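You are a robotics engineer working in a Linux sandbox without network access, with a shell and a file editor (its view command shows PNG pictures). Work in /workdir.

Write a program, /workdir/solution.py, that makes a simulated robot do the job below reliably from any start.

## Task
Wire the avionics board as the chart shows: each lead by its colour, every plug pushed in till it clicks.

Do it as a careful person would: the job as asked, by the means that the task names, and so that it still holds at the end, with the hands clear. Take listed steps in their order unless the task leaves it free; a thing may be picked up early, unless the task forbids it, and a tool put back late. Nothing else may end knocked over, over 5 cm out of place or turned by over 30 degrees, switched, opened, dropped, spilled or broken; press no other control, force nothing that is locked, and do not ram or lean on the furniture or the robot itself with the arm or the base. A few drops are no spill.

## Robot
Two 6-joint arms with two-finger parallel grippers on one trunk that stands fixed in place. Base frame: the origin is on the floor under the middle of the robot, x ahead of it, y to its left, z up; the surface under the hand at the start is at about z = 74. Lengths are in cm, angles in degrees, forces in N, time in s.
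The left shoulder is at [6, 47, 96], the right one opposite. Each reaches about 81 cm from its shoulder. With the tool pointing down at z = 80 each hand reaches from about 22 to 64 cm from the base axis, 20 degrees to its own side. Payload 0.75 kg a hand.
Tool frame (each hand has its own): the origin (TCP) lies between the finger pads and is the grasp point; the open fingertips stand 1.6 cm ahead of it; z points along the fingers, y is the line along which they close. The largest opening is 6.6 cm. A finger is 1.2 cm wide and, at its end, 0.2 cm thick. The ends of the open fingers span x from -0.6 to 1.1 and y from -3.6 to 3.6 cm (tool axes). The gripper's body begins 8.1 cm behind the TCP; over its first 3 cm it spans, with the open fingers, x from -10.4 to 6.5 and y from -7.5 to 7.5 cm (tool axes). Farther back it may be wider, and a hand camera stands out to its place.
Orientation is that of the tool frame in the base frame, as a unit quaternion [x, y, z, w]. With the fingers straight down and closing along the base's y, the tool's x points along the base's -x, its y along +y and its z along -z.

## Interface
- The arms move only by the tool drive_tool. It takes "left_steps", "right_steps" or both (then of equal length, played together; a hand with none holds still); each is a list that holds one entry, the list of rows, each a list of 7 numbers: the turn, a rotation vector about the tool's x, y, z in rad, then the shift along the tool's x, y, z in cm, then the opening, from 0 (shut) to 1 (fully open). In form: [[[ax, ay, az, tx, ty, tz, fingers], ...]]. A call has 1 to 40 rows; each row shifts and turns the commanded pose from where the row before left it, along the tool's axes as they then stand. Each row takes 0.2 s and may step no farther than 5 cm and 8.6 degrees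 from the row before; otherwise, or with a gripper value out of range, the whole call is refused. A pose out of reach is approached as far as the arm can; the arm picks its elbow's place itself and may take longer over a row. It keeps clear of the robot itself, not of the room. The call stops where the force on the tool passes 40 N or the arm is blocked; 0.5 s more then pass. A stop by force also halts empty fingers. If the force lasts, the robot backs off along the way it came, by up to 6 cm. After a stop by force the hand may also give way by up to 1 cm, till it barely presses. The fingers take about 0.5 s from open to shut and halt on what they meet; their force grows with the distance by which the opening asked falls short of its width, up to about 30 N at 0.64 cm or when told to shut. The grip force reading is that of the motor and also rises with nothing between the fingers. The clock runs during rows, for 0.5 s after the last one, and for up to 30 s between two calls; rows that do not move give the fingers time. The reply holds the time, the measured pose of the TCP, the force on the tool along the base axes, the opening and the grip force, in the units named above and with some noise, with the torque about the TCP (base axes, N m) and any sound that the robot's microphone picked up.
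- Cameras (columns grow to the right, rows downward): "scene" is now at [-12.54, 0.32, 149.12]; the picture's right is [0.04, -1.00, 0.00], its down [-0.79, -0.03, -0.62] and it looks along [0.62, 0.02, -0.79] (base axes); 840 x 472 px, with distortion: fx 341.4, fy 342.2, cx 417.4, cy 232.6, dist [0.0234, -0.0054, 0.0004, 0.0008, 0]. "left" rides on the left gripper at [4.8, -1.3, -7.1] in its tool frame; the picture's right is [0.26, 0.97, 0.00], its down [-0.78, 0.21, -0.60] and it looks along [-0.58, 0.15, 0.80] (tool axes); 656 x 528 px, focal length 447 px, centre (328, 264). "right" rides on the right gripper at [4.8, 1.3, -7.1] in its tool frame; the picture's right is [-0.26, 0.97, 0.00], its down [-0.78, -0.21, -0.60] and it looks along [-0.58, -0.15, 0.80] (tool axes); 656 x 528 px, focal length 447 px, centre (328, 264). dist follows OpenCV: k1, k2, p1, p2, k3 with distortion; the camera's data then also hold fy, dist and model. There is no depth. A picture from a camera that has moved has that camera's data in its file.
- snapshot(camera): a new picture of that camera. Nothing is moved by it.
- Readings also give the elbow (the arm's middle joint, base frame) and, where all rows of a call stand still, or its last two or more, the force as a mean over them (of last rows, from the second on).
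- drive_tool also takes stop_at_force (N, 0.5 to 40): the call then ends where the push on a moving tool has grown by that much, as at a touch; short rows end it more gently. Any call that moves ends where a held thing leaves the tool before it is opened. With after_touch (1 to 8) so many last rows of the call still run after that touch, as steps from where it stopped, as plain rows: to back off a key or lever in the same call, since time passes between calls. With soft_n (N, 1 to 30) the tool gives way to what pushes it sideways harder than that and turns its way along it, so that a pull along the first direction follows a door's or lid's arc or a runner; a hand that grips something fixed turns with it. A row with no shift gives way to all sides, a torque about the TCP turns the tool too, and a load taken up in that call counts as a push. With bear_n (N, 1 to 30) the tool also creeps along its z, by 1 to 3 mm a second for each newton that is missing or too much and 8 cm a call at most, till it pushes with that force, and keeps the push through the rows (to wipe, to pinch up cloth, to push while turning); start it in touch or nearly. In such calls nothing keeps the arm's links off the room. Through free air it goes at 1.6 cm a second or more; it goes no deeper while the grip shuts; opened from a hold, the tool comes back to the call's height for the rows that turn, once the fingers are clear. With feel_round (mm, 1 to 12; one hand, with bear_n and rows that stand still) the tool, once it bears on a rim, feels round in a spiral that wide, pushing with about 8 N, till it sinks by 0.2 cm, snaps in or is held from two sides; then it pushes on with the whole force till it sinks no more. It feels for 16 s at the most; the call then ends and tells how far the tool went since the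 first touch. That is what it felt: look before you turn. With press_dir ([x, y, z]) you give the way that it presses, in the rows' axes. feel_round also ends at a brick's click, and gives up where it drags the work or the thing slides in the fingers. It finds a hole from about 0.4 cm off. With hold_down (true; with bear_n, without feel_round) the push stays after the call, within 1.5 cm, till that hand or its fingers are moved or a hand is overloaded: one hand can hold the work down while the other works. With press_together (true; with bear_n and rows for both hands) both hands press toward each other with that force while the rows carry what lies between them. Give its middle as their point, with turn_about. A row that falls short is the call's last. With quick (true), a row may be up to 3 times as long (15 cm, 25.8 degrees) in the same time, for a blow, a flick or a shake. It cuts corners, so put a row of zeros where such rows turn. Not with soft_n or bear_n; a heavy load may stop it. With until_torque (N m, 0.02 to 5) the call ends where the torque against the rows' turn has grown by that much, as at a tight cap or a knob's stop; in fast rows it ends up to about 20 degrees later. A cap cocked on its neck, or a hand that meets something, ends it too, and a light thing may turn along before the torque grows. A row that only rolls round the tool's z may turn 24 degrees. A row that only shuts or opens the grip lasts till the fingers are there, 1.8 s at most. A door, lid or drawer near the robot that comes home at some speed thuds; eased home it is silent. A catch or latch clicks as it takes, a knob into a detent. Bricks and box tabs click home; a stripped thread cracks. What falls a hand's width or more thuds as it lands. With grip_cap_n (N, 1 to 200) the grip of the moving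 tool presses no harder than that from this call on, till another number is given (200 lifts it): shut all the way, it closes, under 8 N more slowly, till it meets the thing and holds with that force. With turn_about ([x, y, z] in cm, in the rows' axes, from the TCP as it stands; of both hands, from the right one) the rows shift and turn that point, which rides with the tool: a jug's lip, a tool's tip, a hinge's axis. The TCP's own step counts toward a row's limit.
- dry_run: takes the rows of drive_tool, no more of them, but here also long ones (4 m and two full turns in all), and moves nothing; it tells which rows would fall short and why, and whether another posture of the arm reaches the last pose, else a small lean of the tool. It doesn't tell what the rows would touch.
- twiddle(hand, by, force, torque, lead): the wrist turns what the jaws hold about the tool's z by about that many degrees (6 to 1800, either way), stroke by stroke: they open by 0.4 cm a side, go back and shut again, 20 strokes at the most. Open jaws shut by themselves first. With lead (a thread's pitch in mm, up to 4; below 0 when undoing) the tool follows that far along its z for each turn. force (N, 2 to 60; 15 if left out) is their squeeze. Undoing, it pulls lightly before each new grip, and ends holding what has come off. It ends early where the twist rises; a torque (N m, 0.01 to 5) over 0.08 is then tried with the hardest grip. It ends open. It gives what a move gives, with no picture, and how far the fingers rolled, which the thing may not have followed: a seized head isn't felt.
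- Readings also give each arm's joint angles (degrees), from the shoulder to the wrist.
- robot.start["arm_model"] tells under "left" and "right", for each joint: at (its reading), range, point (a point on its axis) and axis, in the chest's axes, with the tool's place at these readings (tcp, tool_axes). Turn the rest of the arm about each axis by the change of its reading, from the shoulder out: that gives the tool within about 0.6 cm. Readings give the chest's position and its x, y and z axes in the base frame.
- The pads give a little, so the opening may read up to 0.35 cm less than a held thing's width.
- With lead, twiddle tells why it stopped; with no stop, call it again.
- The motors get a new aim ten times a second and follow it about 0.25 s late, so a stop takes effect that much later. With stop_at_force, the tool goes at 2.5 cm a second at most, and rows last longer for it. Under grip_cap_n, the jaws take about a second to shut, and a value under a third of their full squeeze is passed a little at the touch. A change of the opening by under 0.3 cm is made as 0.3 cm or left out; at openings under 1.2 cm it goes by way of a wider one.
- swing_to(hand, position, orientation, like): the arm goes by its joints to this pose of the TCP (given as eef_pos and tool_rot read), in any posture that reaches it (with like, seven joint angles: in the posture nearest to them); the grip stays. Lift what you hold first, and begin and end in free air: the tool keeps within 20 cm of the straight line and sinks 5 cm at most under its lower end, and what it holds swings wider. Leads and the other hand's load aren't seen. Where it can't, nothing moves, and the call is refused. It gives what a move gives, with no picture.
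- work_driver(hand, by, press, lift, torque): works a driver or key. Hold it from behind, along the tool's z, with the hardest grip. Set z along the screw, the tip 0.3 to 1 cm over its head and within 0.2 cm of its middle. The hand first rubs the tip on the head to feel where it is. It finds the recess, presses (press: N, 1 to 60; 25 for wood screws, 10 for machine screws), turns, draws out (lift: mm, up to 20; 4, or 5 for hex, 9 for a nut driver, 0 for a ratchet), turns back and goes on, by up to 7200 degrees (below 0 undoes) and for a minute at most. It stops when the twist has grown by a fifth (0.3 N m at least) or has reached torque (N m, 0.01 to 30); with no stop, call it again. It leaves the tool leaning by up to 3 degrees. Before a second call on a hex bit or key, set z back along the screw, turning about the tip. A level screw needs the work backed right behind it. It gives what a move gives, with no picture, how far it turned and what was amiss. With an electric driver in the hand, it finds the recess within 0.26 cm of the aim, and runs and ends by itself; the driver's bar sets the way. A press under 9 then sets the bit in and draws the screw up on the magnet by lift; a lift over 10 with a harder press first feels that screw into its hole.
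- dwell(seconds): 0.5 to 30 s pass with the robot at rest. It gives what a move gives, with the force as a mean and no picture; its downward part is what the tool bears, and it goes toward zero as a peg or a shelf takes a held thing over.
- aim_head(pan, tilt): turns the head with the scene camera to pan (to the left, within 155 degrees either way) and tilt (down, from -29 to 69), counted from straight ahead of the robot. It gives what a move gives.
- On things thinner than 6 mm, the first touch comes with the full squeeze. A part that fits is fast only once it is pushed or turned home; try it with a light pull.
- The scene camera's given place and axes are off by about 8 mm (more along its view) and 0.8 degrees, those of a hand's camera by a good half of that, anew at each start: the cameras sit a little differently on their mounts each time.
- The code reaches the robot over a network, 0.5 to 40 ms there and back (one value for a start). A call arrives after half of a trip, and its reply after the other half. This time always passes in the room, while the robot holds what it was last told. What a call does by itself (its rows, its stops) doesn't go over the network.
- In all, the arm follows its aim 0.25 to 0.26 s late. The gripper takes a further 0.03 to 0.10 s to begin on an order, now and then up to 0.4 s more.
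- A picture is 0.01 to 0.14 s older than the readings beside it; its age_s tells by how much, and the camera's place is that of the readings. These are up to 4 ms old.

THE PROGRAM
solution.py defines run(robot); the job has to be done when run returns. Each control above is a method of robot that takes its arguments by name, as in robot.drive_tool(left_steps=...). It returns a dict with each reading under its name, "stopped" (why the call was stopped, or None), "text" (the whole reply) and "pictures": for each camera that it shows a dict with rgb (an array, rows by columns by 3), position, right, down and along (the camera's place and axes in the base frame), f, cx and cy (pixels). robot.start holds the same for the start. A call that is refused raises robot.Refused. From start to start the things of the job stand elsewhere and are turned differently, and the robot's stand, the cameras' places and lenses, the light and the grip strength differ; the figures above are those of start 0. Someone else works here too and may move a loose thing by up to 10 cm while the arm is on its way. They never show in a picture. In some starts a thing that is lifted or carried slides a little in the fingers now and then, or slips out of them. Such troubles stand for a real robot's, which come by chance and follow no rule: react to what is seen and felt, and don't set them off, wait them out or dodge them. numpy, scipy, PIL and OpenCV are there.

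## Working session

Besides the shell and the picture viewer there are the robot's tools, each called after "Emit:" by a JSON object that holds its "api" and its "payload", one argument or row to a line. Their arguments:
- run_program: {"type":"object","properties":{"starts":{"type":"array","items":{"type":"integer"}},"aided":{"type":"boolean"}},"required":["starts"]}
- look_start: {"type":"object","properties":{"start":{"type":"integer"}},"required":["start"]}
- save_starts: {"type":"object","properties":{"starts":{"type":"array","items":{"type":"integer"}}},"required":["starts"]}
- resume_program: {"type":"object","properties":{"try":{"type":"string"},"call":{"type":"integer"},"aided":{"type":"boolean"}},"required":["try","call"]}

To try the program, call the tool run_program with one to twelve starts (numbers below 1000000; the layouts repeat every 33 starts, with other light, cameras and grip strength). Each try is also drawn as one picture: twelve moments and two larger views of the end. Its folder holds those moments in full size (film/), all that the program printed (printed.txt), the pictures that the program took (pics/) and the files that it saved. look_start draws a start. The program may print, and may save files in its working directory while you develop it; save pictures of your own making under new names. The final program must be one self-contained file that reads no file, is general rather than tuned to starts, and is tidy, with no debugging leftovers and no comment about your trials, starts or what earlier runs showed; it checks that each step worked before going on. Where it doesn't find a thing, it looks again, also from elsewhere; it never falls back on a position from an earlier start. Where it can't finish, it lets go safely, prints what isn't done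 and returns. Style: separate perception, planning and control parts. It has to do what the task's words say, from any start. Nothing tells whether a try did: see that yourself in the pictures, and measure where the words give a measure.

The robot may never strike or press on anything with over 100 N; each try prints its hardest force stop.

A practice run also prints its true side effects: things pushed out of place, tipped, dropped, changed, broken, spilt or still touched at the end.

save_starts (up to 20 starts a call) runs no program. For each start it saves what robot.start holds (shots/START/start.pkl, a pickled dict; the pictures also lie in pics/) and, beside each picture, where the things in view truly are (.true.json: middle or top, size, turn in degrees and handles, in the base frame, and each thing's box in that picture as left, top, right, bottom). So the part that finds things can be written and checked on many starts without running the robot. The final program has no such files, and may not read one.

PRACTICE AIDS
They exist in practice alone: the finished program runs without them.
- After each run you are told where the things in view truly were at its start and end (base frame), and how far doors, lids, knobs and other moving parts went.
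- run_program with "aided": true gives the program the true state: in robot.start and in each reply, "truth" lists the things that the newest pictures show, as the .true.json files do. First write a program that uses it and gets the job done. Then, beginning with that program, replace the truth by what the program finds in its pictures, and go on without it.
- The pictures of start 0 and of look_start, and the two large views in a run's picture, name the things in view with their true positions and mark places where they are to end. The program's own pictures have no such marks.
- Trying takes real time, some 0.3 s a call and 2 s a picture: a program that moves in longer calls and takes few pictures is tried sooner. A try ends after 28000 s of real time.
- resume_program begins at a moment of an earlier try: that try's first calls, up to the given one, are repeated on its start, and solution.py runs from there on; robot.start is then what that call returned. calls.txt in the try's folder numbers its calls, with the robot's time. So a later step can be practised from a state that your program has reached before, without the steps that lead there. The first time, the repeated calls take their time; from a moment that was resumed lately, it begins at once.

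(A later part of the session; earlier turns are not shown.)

View /workdir/v/m.png

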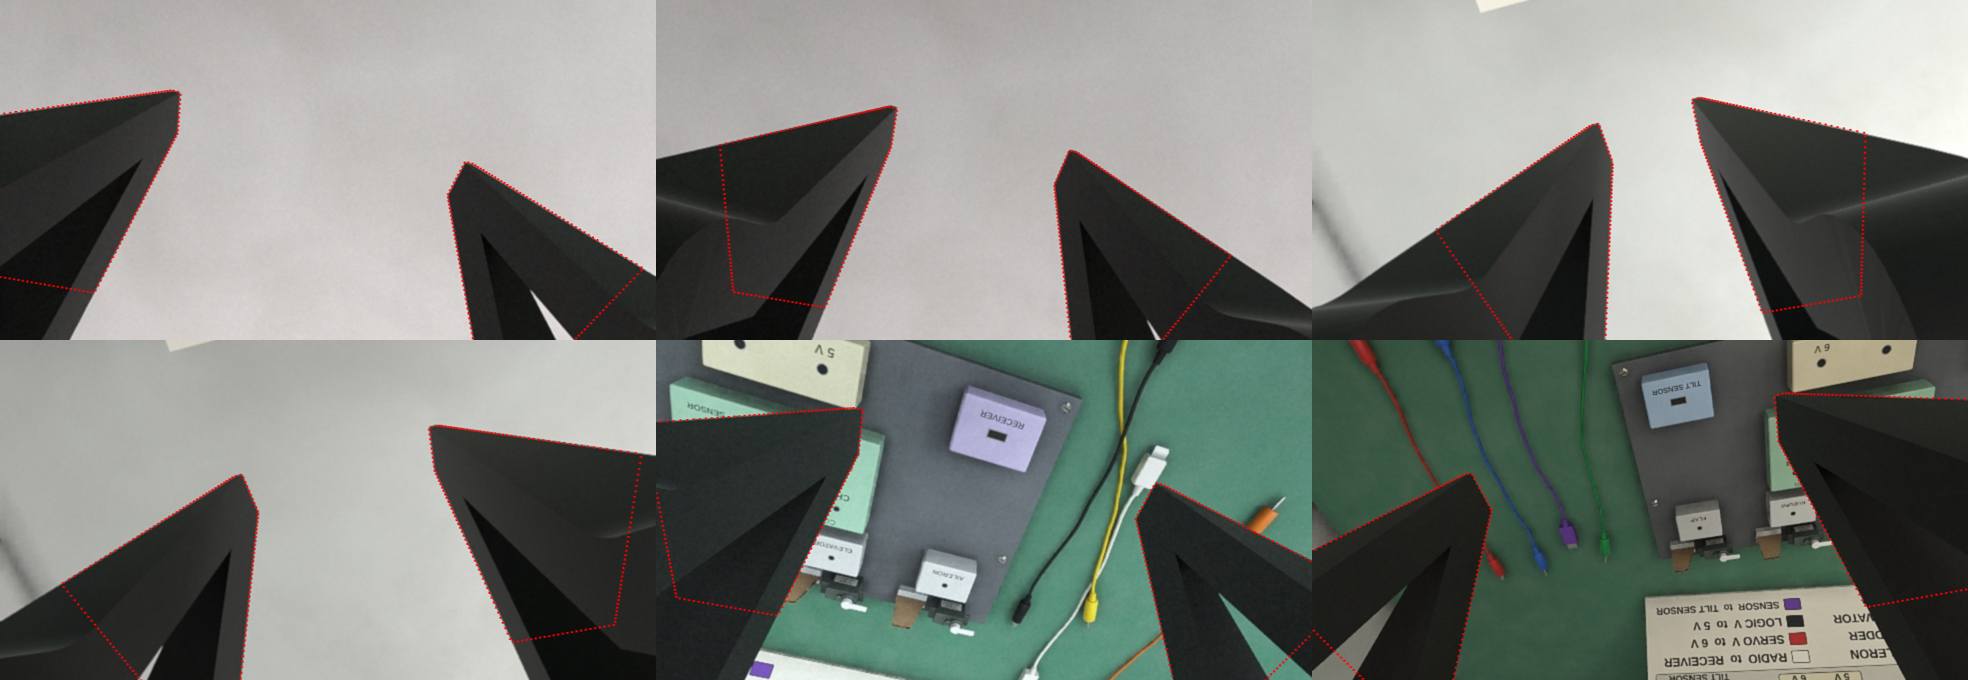

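```bash
cd /workdir; ls; cat src/a_geometry.py
```

```text
cal17.pkl
dev.py
ex_am.py
ex_base.py
ex_base2.py
ex_base3.py
mont.py
pics
runs
sfm.pkl
sfm.py
shots
solution.py
src
start0
t1.py
t2.py
t3.py
t4.py
t5.py
t6.py
t7.py
t8.py
v

# =============================================================================
# Geometry (cm, radians unless a name says degrees; poses are 4 x 4 matrices)
# =============================================================================

UP = np.array([0.0, 0.0, 1.0])


def unit(v):
    return v / np.maximum(np.linalg.norm(v, axis=-1, keepdims=True), 1e-9)


def rotation(rotvec):
    return cv2.Rodrigues(np.asarray(rotvec, float))[0]


def rotvec_of(R):
    return Rotation.from_matrix(R).as_rotvec()


def pose(R=None, p=(0, 0, 0)):
    T = np.eye(4)
    if R is not None:
        T[:3, :3] = R
    T[:3, 3] = p
    return T


def inverse(T):
    return pose(T[:3, :3].T, -T[:3, :3].T @ T[:3, 3])


def carry(T, points):
    """Points given in frame T, in T's parent frame."""
    return np.asarray(points, float) @ T[:3, :3].T + T[:3, 3]


def nudged(T, twist):
    """T shifted by twist[:3] and turned by twist[3:], along its own axes."""
    return T @ pose(rotation(twist[3:6]), twist[:3])


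def twist_between(A, B):
    D = inverse(A) @ B
    return np.r_[D[:3, 3], rotvec_of(D[:3, :3])]


def shifted(T, offset):
    return pose(T[:3, :3], T[:3, 3] + offset)


def blend(A, B, share):
    return nudged(A, share * twist_between(A, B))


def heading(azimuth_deg):
    a = np.radians(azimuth_deg)
    return np.array([np.cos(a), np.sin(a), 0.0])


def azimuth_of(v):
    return np.degrees(np.arctan2(v[1], v[0]))


def angle_between(a, b):
    return np.degrees(np.arccos(np.clip(unit(a) @ unit(b), -1, 1)))


def frame_along(z, y_hint):
    """Axes with the given z, and y as near to the hint as may be."""
    z = unit(np.asarray(z, float))
    x = unit(np.cross(y_hint, z))
    return np.column_stack([x, np.cross(z, x), z])


def tool_axes(azimuth_deg, tilt_deg):
    """Fingers down and closing across the azimuth, their tips swung towards it by the tilt."""
    t = np.radians(tilt_deg)
    return frame_along(heading(azimuth_deg) * np.sin(t) - UP * np.cos(t), heading(azimuth_deg + 90))


def spread(shift, turn_deg):
    """Covariance of a twist from standard deviations (one or three of each)."""
    return np.diag(np.r_[np.broadcast_to(shift, 3), np.radians(np.broadcast_to(turn_deg, 3))] ** 2)


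class Chain:
    """The six moving joints of an arm."""

    def __init__(self, model, chest):
        self.moving = [i for i, (low, high) in enumerate(model["range"]) if high > low]
        self.zero = np.radians(model["at"])[self.moving]
        self.limits = np.radians(model["range"])[self.moving]
        self.points = carry(chest, np.array(model["point"])[self.moving])
        self.axes = unit(np.array(model["axis"])[self.moving] @ chest[:3, :3].T)
        axes = Rotation.from_matrix(np.transpose(model["tool_axes"])).as_matrix()
        self.tool = chest @ pose(axes, model["tcp"])
        self.shoulder = self.points[1]

    def links(self, q):
        """Tool pose, and each joint's point and axis."""
        R, t = np.eye(3), np.zeros(3)
        points, axes = np.empty((6, 3)), np.empty((6, 3))
        for i, turn in enumerate(q - self.zero):
            points[i], axes[i] = R @ self.points[i] + t, R @ self.axes[i]
            R = R @ rotation(self.axes[i] * turn)
            t = points[i] - R @ self.points[i]
        return pose(R, t) @ self.tool, points, axes

    def forward(self, q):
        return self.links(q)[0]

    def jacobian(self, q):
        """Tool pose, and the tool's twist in base axes for each joint."""
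        T, points, axes = self.links(q)
        return T, np.vstack([np.cross(axes, T[:3, 3] - points).T, axes.T])

    def solve(self, goal, q):
        """Joint angles for a tool pose, near q; and by how much they miss it."""
        q, weight = np.array(q), np.array([1, 1, 1, 20, 20, 20.0])
        for _ in range(20):
            T, J = self.jacobian(q)
            miss = weight * np.r_[goal[:3, 3] - T[:3, 3], rotvec_of(goal[:3, :3] @ T[:3, :3].T)]
            if np.abs(miss).max() < 2e-3:
                break
            J = J * weight[:, None]
            step = np.linalg.solve(J.T @ J + 0.05 * np.eye(6), J.T @ miss)
            q += step * min(1.0, 0.4 / np.abs(step).max())
        return q, np.linalg.norm(miss)
```

```bash
cd /workdir; cat src/c_picture.py; cat dev.py; cat ex_base.py ex_base2.py ex_base3.py
```

```text
# =============================================================================
# Perception: pictures and outlines
# =============================================================================

def ramp(x, low, high):
    """0 at low, 1 at high, linear between."""
    return np.clip((x - low) / (high - low), 0, 1)


class Picture:
    """A colour-balanced picture with its lens and its camera's best known pose."""

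    def __init__(self, data, gains=(1, 1, 1)):
        rgb = data["rgb"].astype(np.float32) * np.float32(gains)
        self.focal = float(data["f"])
        self.centre = np.array([data["cx"], data["cy"]]) - 0.5
        if "dist" in data:
            lens = np.array([[self.focal, 0, data["cx"]], [0, data.get("fy", self.focal), data["cy"]], [0, 0, 1]])
            ideal = np.array([[self.focal, 0, data["cx"]], [0, self.focal, data["cy"]], [0, 0, 1]])
            rgb = cv2.undistort(rgb, lens, np.array(data["dist"], float), None, ideal)
        self.rgb = cv2.GaussianBlur(rgb, (0, 0), 0.7)
        self.size = np.array(rgb.shape[1::-1])
        axes = np.column_stack([data["right"], data["down"], data["along"]])
        self.pose = pose(Rotation.from_matrix(axes).as_matrix(), data["position"])
        self.hidden = np.zeros(rgb.shape[:2], np.uint8)

    def pixels(self, seen):
        """Pixels of points in the camera's frame."""
        return self.focal * seen[..., :2] / np.maximum(seen[..., 2:], 0.5) + self.centre

    def project(self, points):
        return self.pixels(carry(inverse(self.pose), points))

    def rays(self, pixels):
        flat = (np.asarray(pixels, float) - self.centre) / self.focal
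        return unit(np.concatenate([flat, np.ones_like(flat[..., :1])], -1)) @ self.pose[:3, :3].T

    def on_level(self, pixels, z):
        """Where the pixels' rays meet a level plane."""
        rays, eye = self.rays(pixels), self.pose[:3, 3]
        return eye + rays * (z - eye[2]) / np.minimum(rays[..., 2:], -1e-3)

    def shows(self, pixels, margin=3):
        inside = ((pixels > margin) & (pixels < self.size - 1 - margin)).all(-1)
        return inside & (lookup(self.hidden, pixels) == 0)

    def slopes(self, T, points):
        """Pixels of an object's points, and their change with a twist of its pose T in the camera's frame."""
        seen = carry(T, points)
        depth = np.maximum(seen[:, 2], 0.5)
        lens = np.zeros((len(seen), 2, 3))
        lens[:, 0, 0] = lens[:, 1, 1] = 1
        lens[:, :, 2] = -seen[:, :2] / depth[:, None]
        shift = self.focal / depth[:, None, None] * lens @ T[:3, :3]
        return self.pixels(seen), np.concatenate([shift, np.cross(points[:, None], shift)], 2)


def lookup(image, pixels):
    """Nearest pixels' values."""
    at = np.rint(pixels).astype(np.int32)
    return image[np.clip(at[..., 1], 0, image.shape[0] - 1), np.clip(at[..., 0], 0, image.shape[1] - 1)]


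def sample(image, grid):
    """Interpolated values on a two-dimensional grid of pixels."""
    return cv2.remap(image, grid.astype(np.float32), None, cv2.INTER_LINEAR, borderMode=cv2.BORDER_REPLICATE)


def outline(picture, parts, T, count=110):
    """Points on the common outline of convex parts: place on the object, outward normal in the picture, part."""
    rings = []
    for corners in parts:
        pixels = picture.pixels(carry(T, corners))
        order = cv2.convexHull(pixels.astype(np.float32), returnPoints=False).ravel()
        sides = np.roll(pixels[order], -1, 0) - pixels[order]
        normals = unit(sides[:, ::-1] * [1, -1])
        rings.append((corners[order], pixels[order], normals, np.linalg.norm(sides, axis=1)))
    step = max(2.0, sum(ring[3].sum() for ring in rings) / count)
    found = []
    for i, (corners, pixels, normals, lengths) in enumerate(rings):
        ends = np.cumsum(lengths)
        along = np.arange(step / 2, ends[-1], step)
        side = np.searchsorted(ends, along)
        share = 1 - (ends[side] - along) / lengths[side]
        points = corners[side] + share[:, None] * (np.roll(corners, -1, 0) - corners)[side]
        at = picture.pixels(carry(T, points))
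        free = np.ones(len(at), bool)
        for j, (_, other, other_normals, _) in enumerate(rings):
            if j != i:
                free &= np.einsum("pkd,kd->pk", at[:, None] - other, other_normals).max(1) > 1.5
        found.append((points[free], normals[side][free], np.full(free.sum(), i)))
    return [np.concatenate(column) for column in zip(*found)]


def find_edges(picture, pixels, normals, reach, belongs):
    """Offset of the likeliest colour step along each normal, and how clear it is (0 to 1).

    belongs(inner, outer) rates the colours on the two sides of each step.
    """
    offsets = np.arange(-reach - 3, reach + 3.01, 0.5)
    grid = pixels[:, None] + offsets[None, :, None] * normals[:, None]
    aside = 1.2 * (normals[:, ::-1] * [1, -1])[:, None]
    colours = sum(sample(picture.rgb, grid + k * aside) for k in (-1, 0, 1)) / 3
    inner, outer, offsets = colours[:, 2:-10], colours[:, 10:-2], offsets[6:-6]
    across = outer - inner
    contrast = np.linalg.norm(across, axis=2)
    slope = np.einsum("psc,psc->ps", colours[:, 7:-5] - colours[:, 5:-7], across) / (contrast + 1e-3)
    rating = belongs(inner, outer)
    peak = np.zeros_like(slope, bool)
    peak[:, 1:-1] = (slope[:, 1:-1] >= slope[:, :-2]) & (slope[:, 1:-1] > slope[:, 2:])
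    score = peak * np.sqrt(np.maximum(slope, 0)) * rating * np.exp(-0.7 * (offsets / reach) ** 2)
    rows, best = np.arange(len(pixels)), np.clip(score.argmax(1), 1, len(offsets) - 2)
    before, at, after = (slope[rows, best + k] for k in (-1, 0, 1))
    fine = np.clip(0.25 * (after - before) / np.maximum(2 * at - before - after, 1e-3), -0.3, 0.3)
    clear = (score[rows, best] > 0) * ramp(contrast[rows, best], 7, 25) * ramp(rating[rows, best], 0.1, 0.5)
    return offsets[best] + fine, clear


def fit_outline(picture, parts, prior, covariance, belongs, reaches, start=None, usable=None):
    """Pose in the camera's frame that lays an object's outline on the picture's edges.

    Gives the pose, its covariance, and the share of each part's visible outline that lies on an edge.
    """
    T, bias = prior if start is None else start, 0.0
    pull = np.zeros((7, 7))
    pull[:6, :6], pull[6, 6] = np.linalg.inv(covariance), 1 / 0.4 ** 2
    for reach in reaches:
        points, normals, part = outline(picture, parts, T)
        pixels = picture.pixels(carry(T, points))
        keep = picture.shows(pixels) & (True if usable is None else usable(points))
        if keep.sum() < 8:
            return T, covariance, np.zeros(len(parts))
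        points, normals, part, pixels = points[keep], normals[keep], part[keep], pixels[keep]
        offsets, clear = find_edges(picture, pixels, normals, reach, lambda a, b: belongs(a, b, part[:, None]))
        edges = np.sum(pixels * normals, 1) + offsets
        for tolerance in np.maximum(reach * np.array([0.7, 0.4, 0.25, 0.2]), 0.7):
            pixels, slopes = picture.slopes(T, points)
            misses = edges - np.sum(pixels * normals, 1) - bias
            J = np.c_[np.einsum("pd,pdk->pk", normals, slopes), np.ones(len(misses))]
            weights = clear / (1 + (misses / tolerance) ** 2) ** 2 / (1.5 * tolerance) ** 2
            information = J.T * weights @ J + pull
            step = np.linalg.solve(information, J.T @ (weights * misses) + pull @ np.r_[twist_between(T, prior), -bias])
            T, bias = nudged(T, step), bias + step[6]
    agrees = clear * (np.abs(misses) < 1.5)
    support = np.array([agrees[part == i].sum() / max(3, np.sum(part == i)) for i in range(len(parts))])
    return T, np.linalg.inv(information)[:6, :6], support
import pickle,glob,json,sys,os,time
import numpy as np, cv2
from scipy.spatial.transform import Rotation
np.set_printoptions(precision=2,suppress=True,linewidth=160)
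def load(f): return pickle.load(open(f,'rb'))
def draw_outline(im,pic,parts,T,col=(0,0,255),s=1):
    P,N,k=outline(pic,parts,T,300)
    for u in pic.pixels(carry(T,P)):
        if np.abs(u).max()<3000: cv2.circle(im,tuple(int(a) for a in (u+.5)*s*16-8),8,col,-1,cv2.LINE_AA,4)
for f in sorted(glob.glob('/workdir/src/[a-y]_*.py')): exec(compile(open(f).read(),f,'exec'))
import numpy as np, time, pickle, cv2
from scipy.spatial.transform import Rotation as Rot
np.set_printoptions(precision=2,suppress=True,linewidth=160)
def pose(r,h): return np.array(r[h+'_eef_pos']), Rot.from_quat(r[h+'_tool_rot']).as_matrix()
def rows_to(p0,R0,p1,R1,g,v=4.0,w=8.0):
    rv=Rot.from_matrix(R0.T@R1).as_rotvec()
    n=int(max(1,np.ceil(np.linalg.norm(p1-p0)/v),np.ceil(np.degrees(np.linalg.norm(rv))/w)))
    out=[];R=R0
    for i in range(n):
        out.append([*(rv/n),*(R.T@((p1-p0)/n)),g]); R=R@Rot.from_rotvec(rv/n).as_matrix()
    return [[float(x) for x in r] for r in out]
def tool(az,tilt,roll=0):
    D=np.diag([-1.,1,-1])
    return Rot.from_euler('z',az,degrees=True).as_matrix()@Rot.from_euler('y',-tilt,degrees=True).as_matrix()@D@Rot.from_euler('z',roll,degrees=True).as_matrix()
class X:
    def __init__(s,robot): s.robot=robot; s.r=robot.start; s.g={'left':1.,'right':1.}; s.n=0
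    def pose(s,h): return pose(s.r,h)
    def go(s,h,p,R=None,g=None,v=4.,w=8.,**kw):
        p0,R0=pose(s.r,h); R=R0 if R is None else R
        if g is not None: s.g[h]=g
        s.r=r=s.robot.drive_tool(**{h+'_steps':[rows_to(p0,R0,np.array(p,float),R,s.g[h],v,w)]},**kw)
        q,S=pose(r,h)
        print('go',h,np.array(p,float),'err',q-p,np.degrees(Rot.from_matrix(S@R.T).as_rotvec()),r['stopped'],'F',r[h+'_ft_force'],'gap',r[h+'_finger_gap'],r[h+'_grasp_force'],r['t'])
        return r
    def rows(s,h,rows,**kw):
        s.r=r=s.robot.drive_tool(**{h+'_steps':[[[float(x) for x in q] for q in rows]]},**kw); return r
    def grip(s,h,g,**kw):
        s.g[h]=g; r=s.rows(h,[[0]*6+[g]],**kw); print('grip',h,r[h+'_finger_gap'],r[h+'_grasp_force']); return r
    def snap(s,c,name=None):
        r=s.robot.snapshot(camera=c); s.n+=1; name=name or 's%02d'%s.n
        p=dict(r['pictures'][c]); p['r']={k:v for k,v in s.r.items() if k not in('pictures','text')}; p['truth']=r.get('truth'); p['cam']=c
        pickle.dump(p,open(name+'.pkl','wb')); cv2.imwrite(name+'.png',p['rgb'][:,:,::-1]); return p

class Chain:
    def __init__(s,m,chest):
        k=[i for i,r in enumerate(m['range']) if r[1]>r[0]]; s.k=k
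        s.at=np.radians(np.array(m['at'])[k]); s.lim=np.radians(np.array(m['range'])[k])
        s.pt=np.array(m['point'])[k]+chest; ax=np.array(m['axis'])[k]; s.ax=ax/np.linalg.norm(ax,axis=1)[:,None]
        s.p=np.array(m['tcp'])+chest; s.R=Rot.from_matrix(np.array(m['tool_axes']).T).as_matrix()
    def fk(s,q,jac=False):
        R=np.eye(3);t=np.zeros(3);A=[];P=[]
        Q=Rot.from_rotvec(s.ax*(q-s.at)[:,None]).as_matrix()
        for i in range(6):
            A.append(R@s.ax[i]);P.append(R@s.pt[i]+t)
            t=t+R@(s.pt[i]-Q[i]@s.pt[i]);R=R@Q[i]
        p=R@s.p+t
        if jac:
            A=np.array(A); return p,R@s.R,np.vstack([np.cross(A,p-np.array(P)).T,A.T])
        return p,R@s.R
    def ik(s,p,R,q):
        q=q.copy()
        for i in range(30):
            a,B,J=s.fk(q,True); e=np.r_[p-a,20*Rot.from_matrix(R@B.T).as_rotvec()]
            if np.abs(e).max()<1e-4: break
            J=J*np.array([1,1,1,20,20,20])[:,None]; d=np.linalg.solve(J.T@J+.05*np.eye(6),J.T@e); q+=d*min(1,.4/np.abs(d).max())
        return q
class Y(X):
    def __init__(s,robot):
        super().__init__(robot); s.cmd={h:pose(s.r,h) for h in('left','right')}
        s.ch={h:Chain(s.r['arm_model'][h],np.array([0,0,96.])) for h in s.cmd}; s.log=[]
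    def q(s,h): return np.radians(np.array(s.r[h+'_joint angles'])[s.ch[h].k])
    def rows(s,h,rows,**kw):
        r=super().rows(h,rows,**kw); p,R=s.cmd[h]
        for w in rows: p=p+R@np.array(w[3:6]); R=R@Rot.from_rotvec(w[:3]).as_matrix()
        s.cmd[h]=(p,R)
        if r['stopped'] or 'bear_n' in kw or 'soft_n' in kw: s.cmd[h]=s.pose(h)
        ex=[l for l in r['text'].split('\n') if not any(l.startswith(k) for k in('t:','left_','right_','chest','head','left joints','right joints'))]
        if ex: print('   >>',ex)
        s.log.append((h,s.cmd[h],s.pose(h),s.q(h),r[h+'_ft_force'],r[h+'_ft_torque']))
        return r
    def go(s,h,p,R=None,g=None,v=4.,w=8.,quiet=False,**kw):
        p0,R0=s.cmd[h]; R=R0 if R is None else R; p=np.array(p,float)
        if g is not None: s.g[h]=g
        r=s.rows(h,rows_to(p0,R0,p,R,s.g[h],v,w),**kw); q,S=s.pose(h); c=s.ch[h]
        if not quiet: print('go',h,p,'err',q-p,'dq',np.degrees(c.ik(q,S,s.q(h))-c.ik(p,R,s.q(h))),'F',r[h+'_ft_force'],r[h+'_finger_gap'],r['t'])
        return r
    def save(s): pickle.dump((s.log,s.robot.start['arm_model']),open('log.pkl','wb'))

CAL={'left':[0.67,0.85,0.06,-1.58,0.21,0.98,0.52,-0.27,-0.51,-0.9,-0.14,-0.02],'right':[-0.4,0.19,0.44,0.73,1.04,3.72,-0.05,-0.48,0.16,-0.51,-0.16,0.16]}
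BOARD=np.array([42.76,-4.13,76.77])
G=np.array([0.2,0,1.0])
class Z(Y):
    def true(s,h):
        c=s.ch[h]; q=c.ik(*s.pose(h),s.q(h)); p,R=c.fk(q+np.radians(CAL[h][:6])); return p+R@G,R
    def tgo(s,h,p,R,fix=0,**kw):
        c=s.ch[h]; p=np.array(p,float); p0,R0=s.true(h); q=s.q(h)
        for a in np.linspace(0,1,12)[1:]:
            Ra=R0@Rot.from_rotvec(a*Rot.from_matrix(R0.T@R).as_rotvec()).as_matrix(); q=c.ik(p0+a*(p-p0)-Ra@G,Ra,q)
        P,S=c.fk(q-np.radians(CAL[h][:6])); s.go(h,P,S,quiet=True,**kw)
        for i in range(fix):
            e=p-s.true(h)[0]
            if np.linalg.norm(e)<.12: break
            s.go(h,s.cmd[h][0]+e,quiet=True)
        print('tgo',h,p,'err',s.true(h)[0]-p,'q',np.degrees(s.q(h)).round(),'F',s.r[h+'_ft_force'],s.r['t'])
    def tr(s,p,name): print('  truth',[(t['centre'],t.get('yaw'),t.get('tilt')) for t in p['truth'] if t['name']==name+' plug'])
```

```bash
cd /workdir; cat sfm.py; cat t6.py; cat t8.py; ls runs; ls shots/0 shots/0/pics
```

```text
import pickle,cv2,numpy as np,glob,itertools
from scipy.spatial.transform import Rotation as Rot
from scipy.optimize import least_squares
np.set_printoptions(precision=3,suppress=True,linewidth=150)
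S={'CH1':(2.2,4.8,2.4),'CH2':(2.2,1.6,2.4),'CH3':(2.2,-1.6,2.4),'CH4':(2.2,-4.8,2.4),'RADIO':(-2.2,4.8,2.4),'SV':(-2.2,1.6,2.4),'LV':(-2.2,-1.6,2.4),'SENSOR':(-2.2,-4.8,2.4),
'AIL':(7.3,15,3),'ELE':(7.3,5,3),'RUD':(7.3,-5,3),'FLAP':(7.3,-15,3),'5V':(-8.5,2.8,2.6),'6V':(-8.5,-2.8,2.6),'REC':(-8.3,15,2.4),'TILT':(-8.3,-15,2.4)}
N=list(S);M=np.array([S[k] for k in N],float)
def blobs(rgb):
    g=cv2.GaussianBlur(rgb.mean(2).astype('f'),(0,0),1.0)
    bg=cv2.morphologyEx(g,cv2.MORPH_CLOSE,cv2.getStructuringElement(cv2.MORPH_ELLIPSE,(35,35)))
    m=((g<0.6*bg)&(bg>110)).astype('u1')
    n,l,st,c=cv2.connectedComponentsWithStats(m); out=[]
    for i in range(1,n):
        x,y,w,h,a=st[i]
        if a<10 or a>1500 or x<2 or y<2 or x+w>653 or y+h>525: continue
        pts=np.argwhere(l[y:y+h,x:x+w]==i); ev=np.linalg.eigvalsh(np.cov(pts.T)+np.eye(2)/12)
        if a/(4*np.pi*np.sqrt(ev.prod()))<0.9 or ev[0]/ev[1]<0.08 or ev[0]<1: continue
        out.append(c[i])
    return np.array(out)
def proj(T,P):
    c=Rot.from_rotvec(T[:3]).apply(P-T[3:]); return 446.6*c[:,:2]/c[:,2:]+[327.5,263.5]
views=[]
for f in sorted(glob.glob('runs/005_start20/b[rl]*.pkl')): views.append((f,pickle.load(open(f,'rb')),(49.5,-2.7)))
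for s,c in ((0,(49,-5.2)),(2,(42,-4.5)),(5,(50,-6.5)),(6,(39,-3)),(8,(39,-4.5)),(9,(39,-4)),(17,(45,-4)),(27,(37,-5)),(30,(37,-5.5)),(24,(49,-3)),(13,(45,-3.5))):
    for h in('left','right'): views.append((f'{s}{h}',pickle.load(open(f'shots/{s}/start.pkl','rb'))['pictures'][h],c))
good=[]
for name,p,c in views:
    b=blobs(p['rgb'])
    if len(b)<4: continue
    R=np.array([p['right'],p['down'],p['along']]); T0=np.r_[Rot.from_matrix(R).as_rotvec(),p['position']-[*c,74]]
    best=(0,)
    u=proj(T0,M)
    for i in range(16):
      for j in range(len(b)):
        if np.linalg.norm(u[i]-b[j])>110: continue
        for ro in(-5,0,5):
          for sc in (.93,1,1.07):
            a=np.radians(ro);w=(u-u[i])@np.array([[np.cos(a),np.sin(a)],[-np.sin(a),np.cos(a)]])*sc+b[j]
            d=np.linalg.norm(w[:,None]-b,axis=2); sc_=np.exp(-(d.min(1)/12)**2).sum()
            if sc_>best[0]: best=(sc_,d)
    if best[0]<2.5: continue
    d=best[1];I=np.where(d.min(1)<16)[0];J=d.argmin(1)[I];T=T0
    for it in range(3):
        T=least_squares(lambda T:np.r_[(proj(T,M[I])-b[J]).ravel(),(T-T0)*[20,20,20,1,1,1]],T,loss='soft_l1',f_scale=3).x
        d=np.linalg.norm(proj(T,M)[:,None]-b,axis=2);I=np.where(d.min(1)<12)[0];J=d.argmin(1)[I]
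    if len(I)>=6: good.append([name,T0,T,I,b[J],p])
def res(x):
    P=x[:48].reshape(16,3);r=[]
    for k,g in enumerate(good):
        T=x[48+6*k:54+6*k]; r+=[(proj(T,P[g[3]])-g[4]).ravel(),(T-g[1])*[1,1,1,.1,.1,.1]]
    r.append((P[:8]-M[:8]).mean(0)*100); r.append((P[:8,2]-2.4)*100); r.append([(P[0,0]-P[3,0]+P[4,0]-P[7,0])*100,(P[8,1]-P[11,1]-30)*100]); r.append((P-M).ravel()*.05)
    return np.concatenate(r)
s=least_squares(res,np.r_[M.ravel(),np.concatenate([g[2] for g in good])],loss='cauchy',f_scale=0.7,x_scale='jac',max_nfev=60)
P=s.x[:48].reshape(16,3)
for n,q in zip(N,P): print(n,q,sum(N.index(n) in g[3] for g in good))
for k,g in enumerate(good):
    T=s.x[48+6*k:54+6*k]; g[2]=T
    print(g[0][-12:],len(g[3]),np.round(np.median(np.linalg.norm(proj(T,P[g[3]])-g[4],axis=1)),2),T[3:]-g[1][3:],np.degrees((Rot.from_rotvec(T[:3]).inv()*Rot.from_rotvec(g[1][:3])).as_rotvec()))
pickle.dump((P,good),open('sfm.pkl','wb'))
import pickle,cv2,numpy as np,glob
exec(open('ex_base.py').read());exec(open('ex_base2.py').read())
from scipy.optimize import least_squares
M=np.array([(2,4.8),(2,1.6),(2,-1.6),(2,-4.8),(-2,4.8),(-2,1.6),(-2,-1.6),(-2,-4.8),(7,15),(7,5),(7,-5),(7,-15),(-8.4,2.6),(-8.4,-2.6),(-7.6,15),(-7.6,-15)]);M=np.c_[M,np.zeros(16)]
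D=pickle.load(open('cal17.pkl','rb')); log,am=pickle.load(open('runs/006_start17/log.pkl','rb'))
ch={h:Chain(am[h],np.array([0,0,96.])) for h in am}
data=[]
for p,T,I,b in D:
    h=p['cam'];P,Rt=pose(p['r'],h);R=np.array([p['right'],p['down'],p['along']]).T
    q0=np.radians(np.array(p['r'][h+'_joint angles'])[ch[h].k]); q=ch[h].ik(P,Rt,q0)
    J=ch[h].fk(q,True)[2]
    data.append((h,q,Rt.T@(p['position']-P),Rt.T@R,I,b,J,np.array(p['r'][h+'_ft_force']),np.array(p['r'][h+'_ft_torque']),T)); 
print('fk mismatch deg',np.abs(np.degrees(q-q0)))
def cam(x,d,mode):
    h,q,mp,mR,I,b,J,F,Tq,T=d; y=x[4:34] if h=='left' else x[34:]
    dq=np.radians(y[:6])
    if mode>0: dq=dq+np.radians(y[12:18]*J[2]/50)
    if mode>1: dq=dq+np.radians(y[18:24]*(J.T@np.r_[F,Tq*100])/200)
    p,R=ch[h].fk(q+dq); return p+R@(mp+y[6:9]),R@Rot.from_rotvec(np.radians(y[9:12])).as_matrix()@mR
def res(x,mode):
    r=[];W=Rot.from_euler('z',x[3],degrees=True).apply(M)+x[:3]
    for d in data:
        c,R=cam(x,d,mode);u=(W[d[4]]-c)@R; r.append((446.6*u[:,:2]/u[:,2:]+[327.5,263.5]-d[5]).ravel()/2)
    for y in (x[4:34],x[34:]): r.append(y/np.r_[[2]*3,[3]*3,[.4]*3,[.5]*3,[1]*18])
    return np.concatenate(r)
for mode in (0,1,2):
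    s=least_squares(res,np.r_[44.2,-4,77,0,np.zeros(60)],args=(mode,)); x=s.x
    print('mode',mode,'rms px',2*np.sqrt((s.fun[:-60]**2).mean()),'board',x[:4]); print(x[4:28],'\n',x[34:58])
    E=[]
    for d in data:
        c,R=cam(x,d,mode);T=d[-1];Z=Rot.from_euler('z',x[3],degrees=True); E.append(np.r_[c-Z.apply(T[3:])-x[:3],np.degrees((Rot.from_matrix(R)*(Z*Rot.from_rotvec(T[:3]).inv()).inv()).as_rotvec())])
    print(' pose rms',np.std(E,0))
exec(open('dev.py').read())
from scipy.optimize import least_squares
def mount(p,h):
    r=p['r']; T=pose(Rotation.from_quat(r[h+'_tool_rot']).as_matrix(),r[h+'_eef_pos']); return inverse(T)@Picture(p).pose
def fingers(s,g):
    out=[]
    for sg in (1,-1):
        o=s[9]*sg
        V=[(x+o,sg*(g/2+y),z) for z,xs,ys in((s[10],s[0:2],(s[7],s[7]+s[2])),(-2,s[3:5],(s[8],s[8]+s[5]))) for x in xs for y in ys]
        V=np.array(V); V[7,1]+=sg*s[6]; out.append(V)
    return out
s=np.array([-0.2,0.7,.12,-1.6,1.7,1.6,0,0,.1,0,1.6])
data=[]
for f in sorted(glob.glob('runs/009_start17/f[lr]*.pkl')):
    p=load(f);h=p['cam'];g=p['r'][h+'_finger_gap']
    if g>1: data.append((Picture(p),'17'+h,mount(p,h),g))
for k in range(33):
    if k==17: continue
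    d=load(f'shots/{k}/start.pkl')
    for h in('left','right'):
        p=d['pictures'][h];p['r']=d; data.append((Picture(p),f'{k}{h}',mount(p,h),d[h+'_finger_gap']))
print(data[0][2],data[4][2])
keys=sorted(set(d[1] for d in data)); off={k:np.zeros(6) for k in keys}
def bel(a,b,k): return ramp(a.max(-1),105,75)*ramp(b.mean(-1)-a.mean(-1),5,25)
use=lambda P:P[:,2]>-1.3
sig=np.r_[[.25]*3,[np.radians(.3)]*3]
for it in range(5):
    obs=[]
    for pic,key,M,g in data:
        parts=fingers(s,g);T0=inverse(M)
        T,C,sup=fit_outline(pic,parts,T0,spread(.3,.2),bel,(40,25,14,8,5),usable=use)
        if sup.min()<(.0 if it<2 else .6): continue
        P,N,k=outline(pic,parts,T,160);u=pic.pixels(carry(T,P));m=use(P)&pic.shows(u);P,N,k,u=P[m],N[m],k[m],u[m]
        o,c=find_edges(pic,u,N,14 if it<2 else 5,lambda a,b:bel(a,b,0)); m=c>.5
        W=np.zeros((m.sum(),8))
        for i,(q,j) in enumerate(zip(P[m],k[m])):
            V=parts[j];best=(9,)
            for a in range(8):
                for b in range(a):
                    t=np.clip((q-V[a])@(V[b]-V[a])/((V[b]-V[a])**2).sum(),0,1);e=np.linalg.norm(V[a]+t*(V[b]-V[a])-q)
                    if e<best[0]: best=(e,a,b,t)
            W[i,best[1]]=1-best[3];W[i,best[2]]=best[3]
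        obs.append((pic,key,M,g,W,k[m],N[m],(u*N).sum(1)[m]+o[m],sup)); off[key]=twist_between(M,inverse(T))
    ks=sorted(set(o[1] for o in obs)); x=np.r_[s,np.concatenate([off[k] for k in ks])]
    def res(x):
        r=[]
        for pic,key,M,g,W,k,N,e,sup in obs:
            i=ks.index(key);V=np.array(fingers(x[:11],g)); P=np.einsum('pv,pvd->pd',W,V[k])
            r.append(((pic.pixels(carry(inverse(nudged(M,x[11+6*i:17+6*i])),P))*N).sum(1)-e)*(1 if key[:2]=='17' else .4))
        return np.concatenate(r+[(x[11:].reshape(-1,6)/sig).ravel()*.3,(x[:11]-s)*1])
    sol=least_squares(res,x,loss='soft_l1',max_nfev=8,x_scale='jac'); s=sol.x[:11]; O=sol.x[11:].reshape(-1,6)
    print(it,len(obs),s,np.median(np.abs(sol.fun)),O.mean(0),O.std(0),np.median([o[-1] for o in obs],0))
print({k:O[ks.index(k)] for k in ks if k[:2]=='17'})
ims=[]
for pic,key,M,g,*_ in obs[:7]+obs[-1:]:
    im=pic.rgb[:,:,::-1].clip(0,255).astype('u1').copy(); draw_outline(im,pic,fingers(s,g),inverse(nudged(M,O[ks.index(key)]))); ims.append(im[60:400])
cv2.imwrite('v/m.png',np.vstack([np.hstack(ims[0:6:2]),np.hstack(ims[-3:])]))
002_start1
004_start0
005_start20
006_start17
007_start17
008_start17
009_start17
shots/0:
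pics
start.pkl

shots/0/pics:
000_left.json
000_left.png
000_left.true.json
000_right.json
000_right.png
000_right.true.json
000_scene.json
000_scene.png
000_scene.true.json
```

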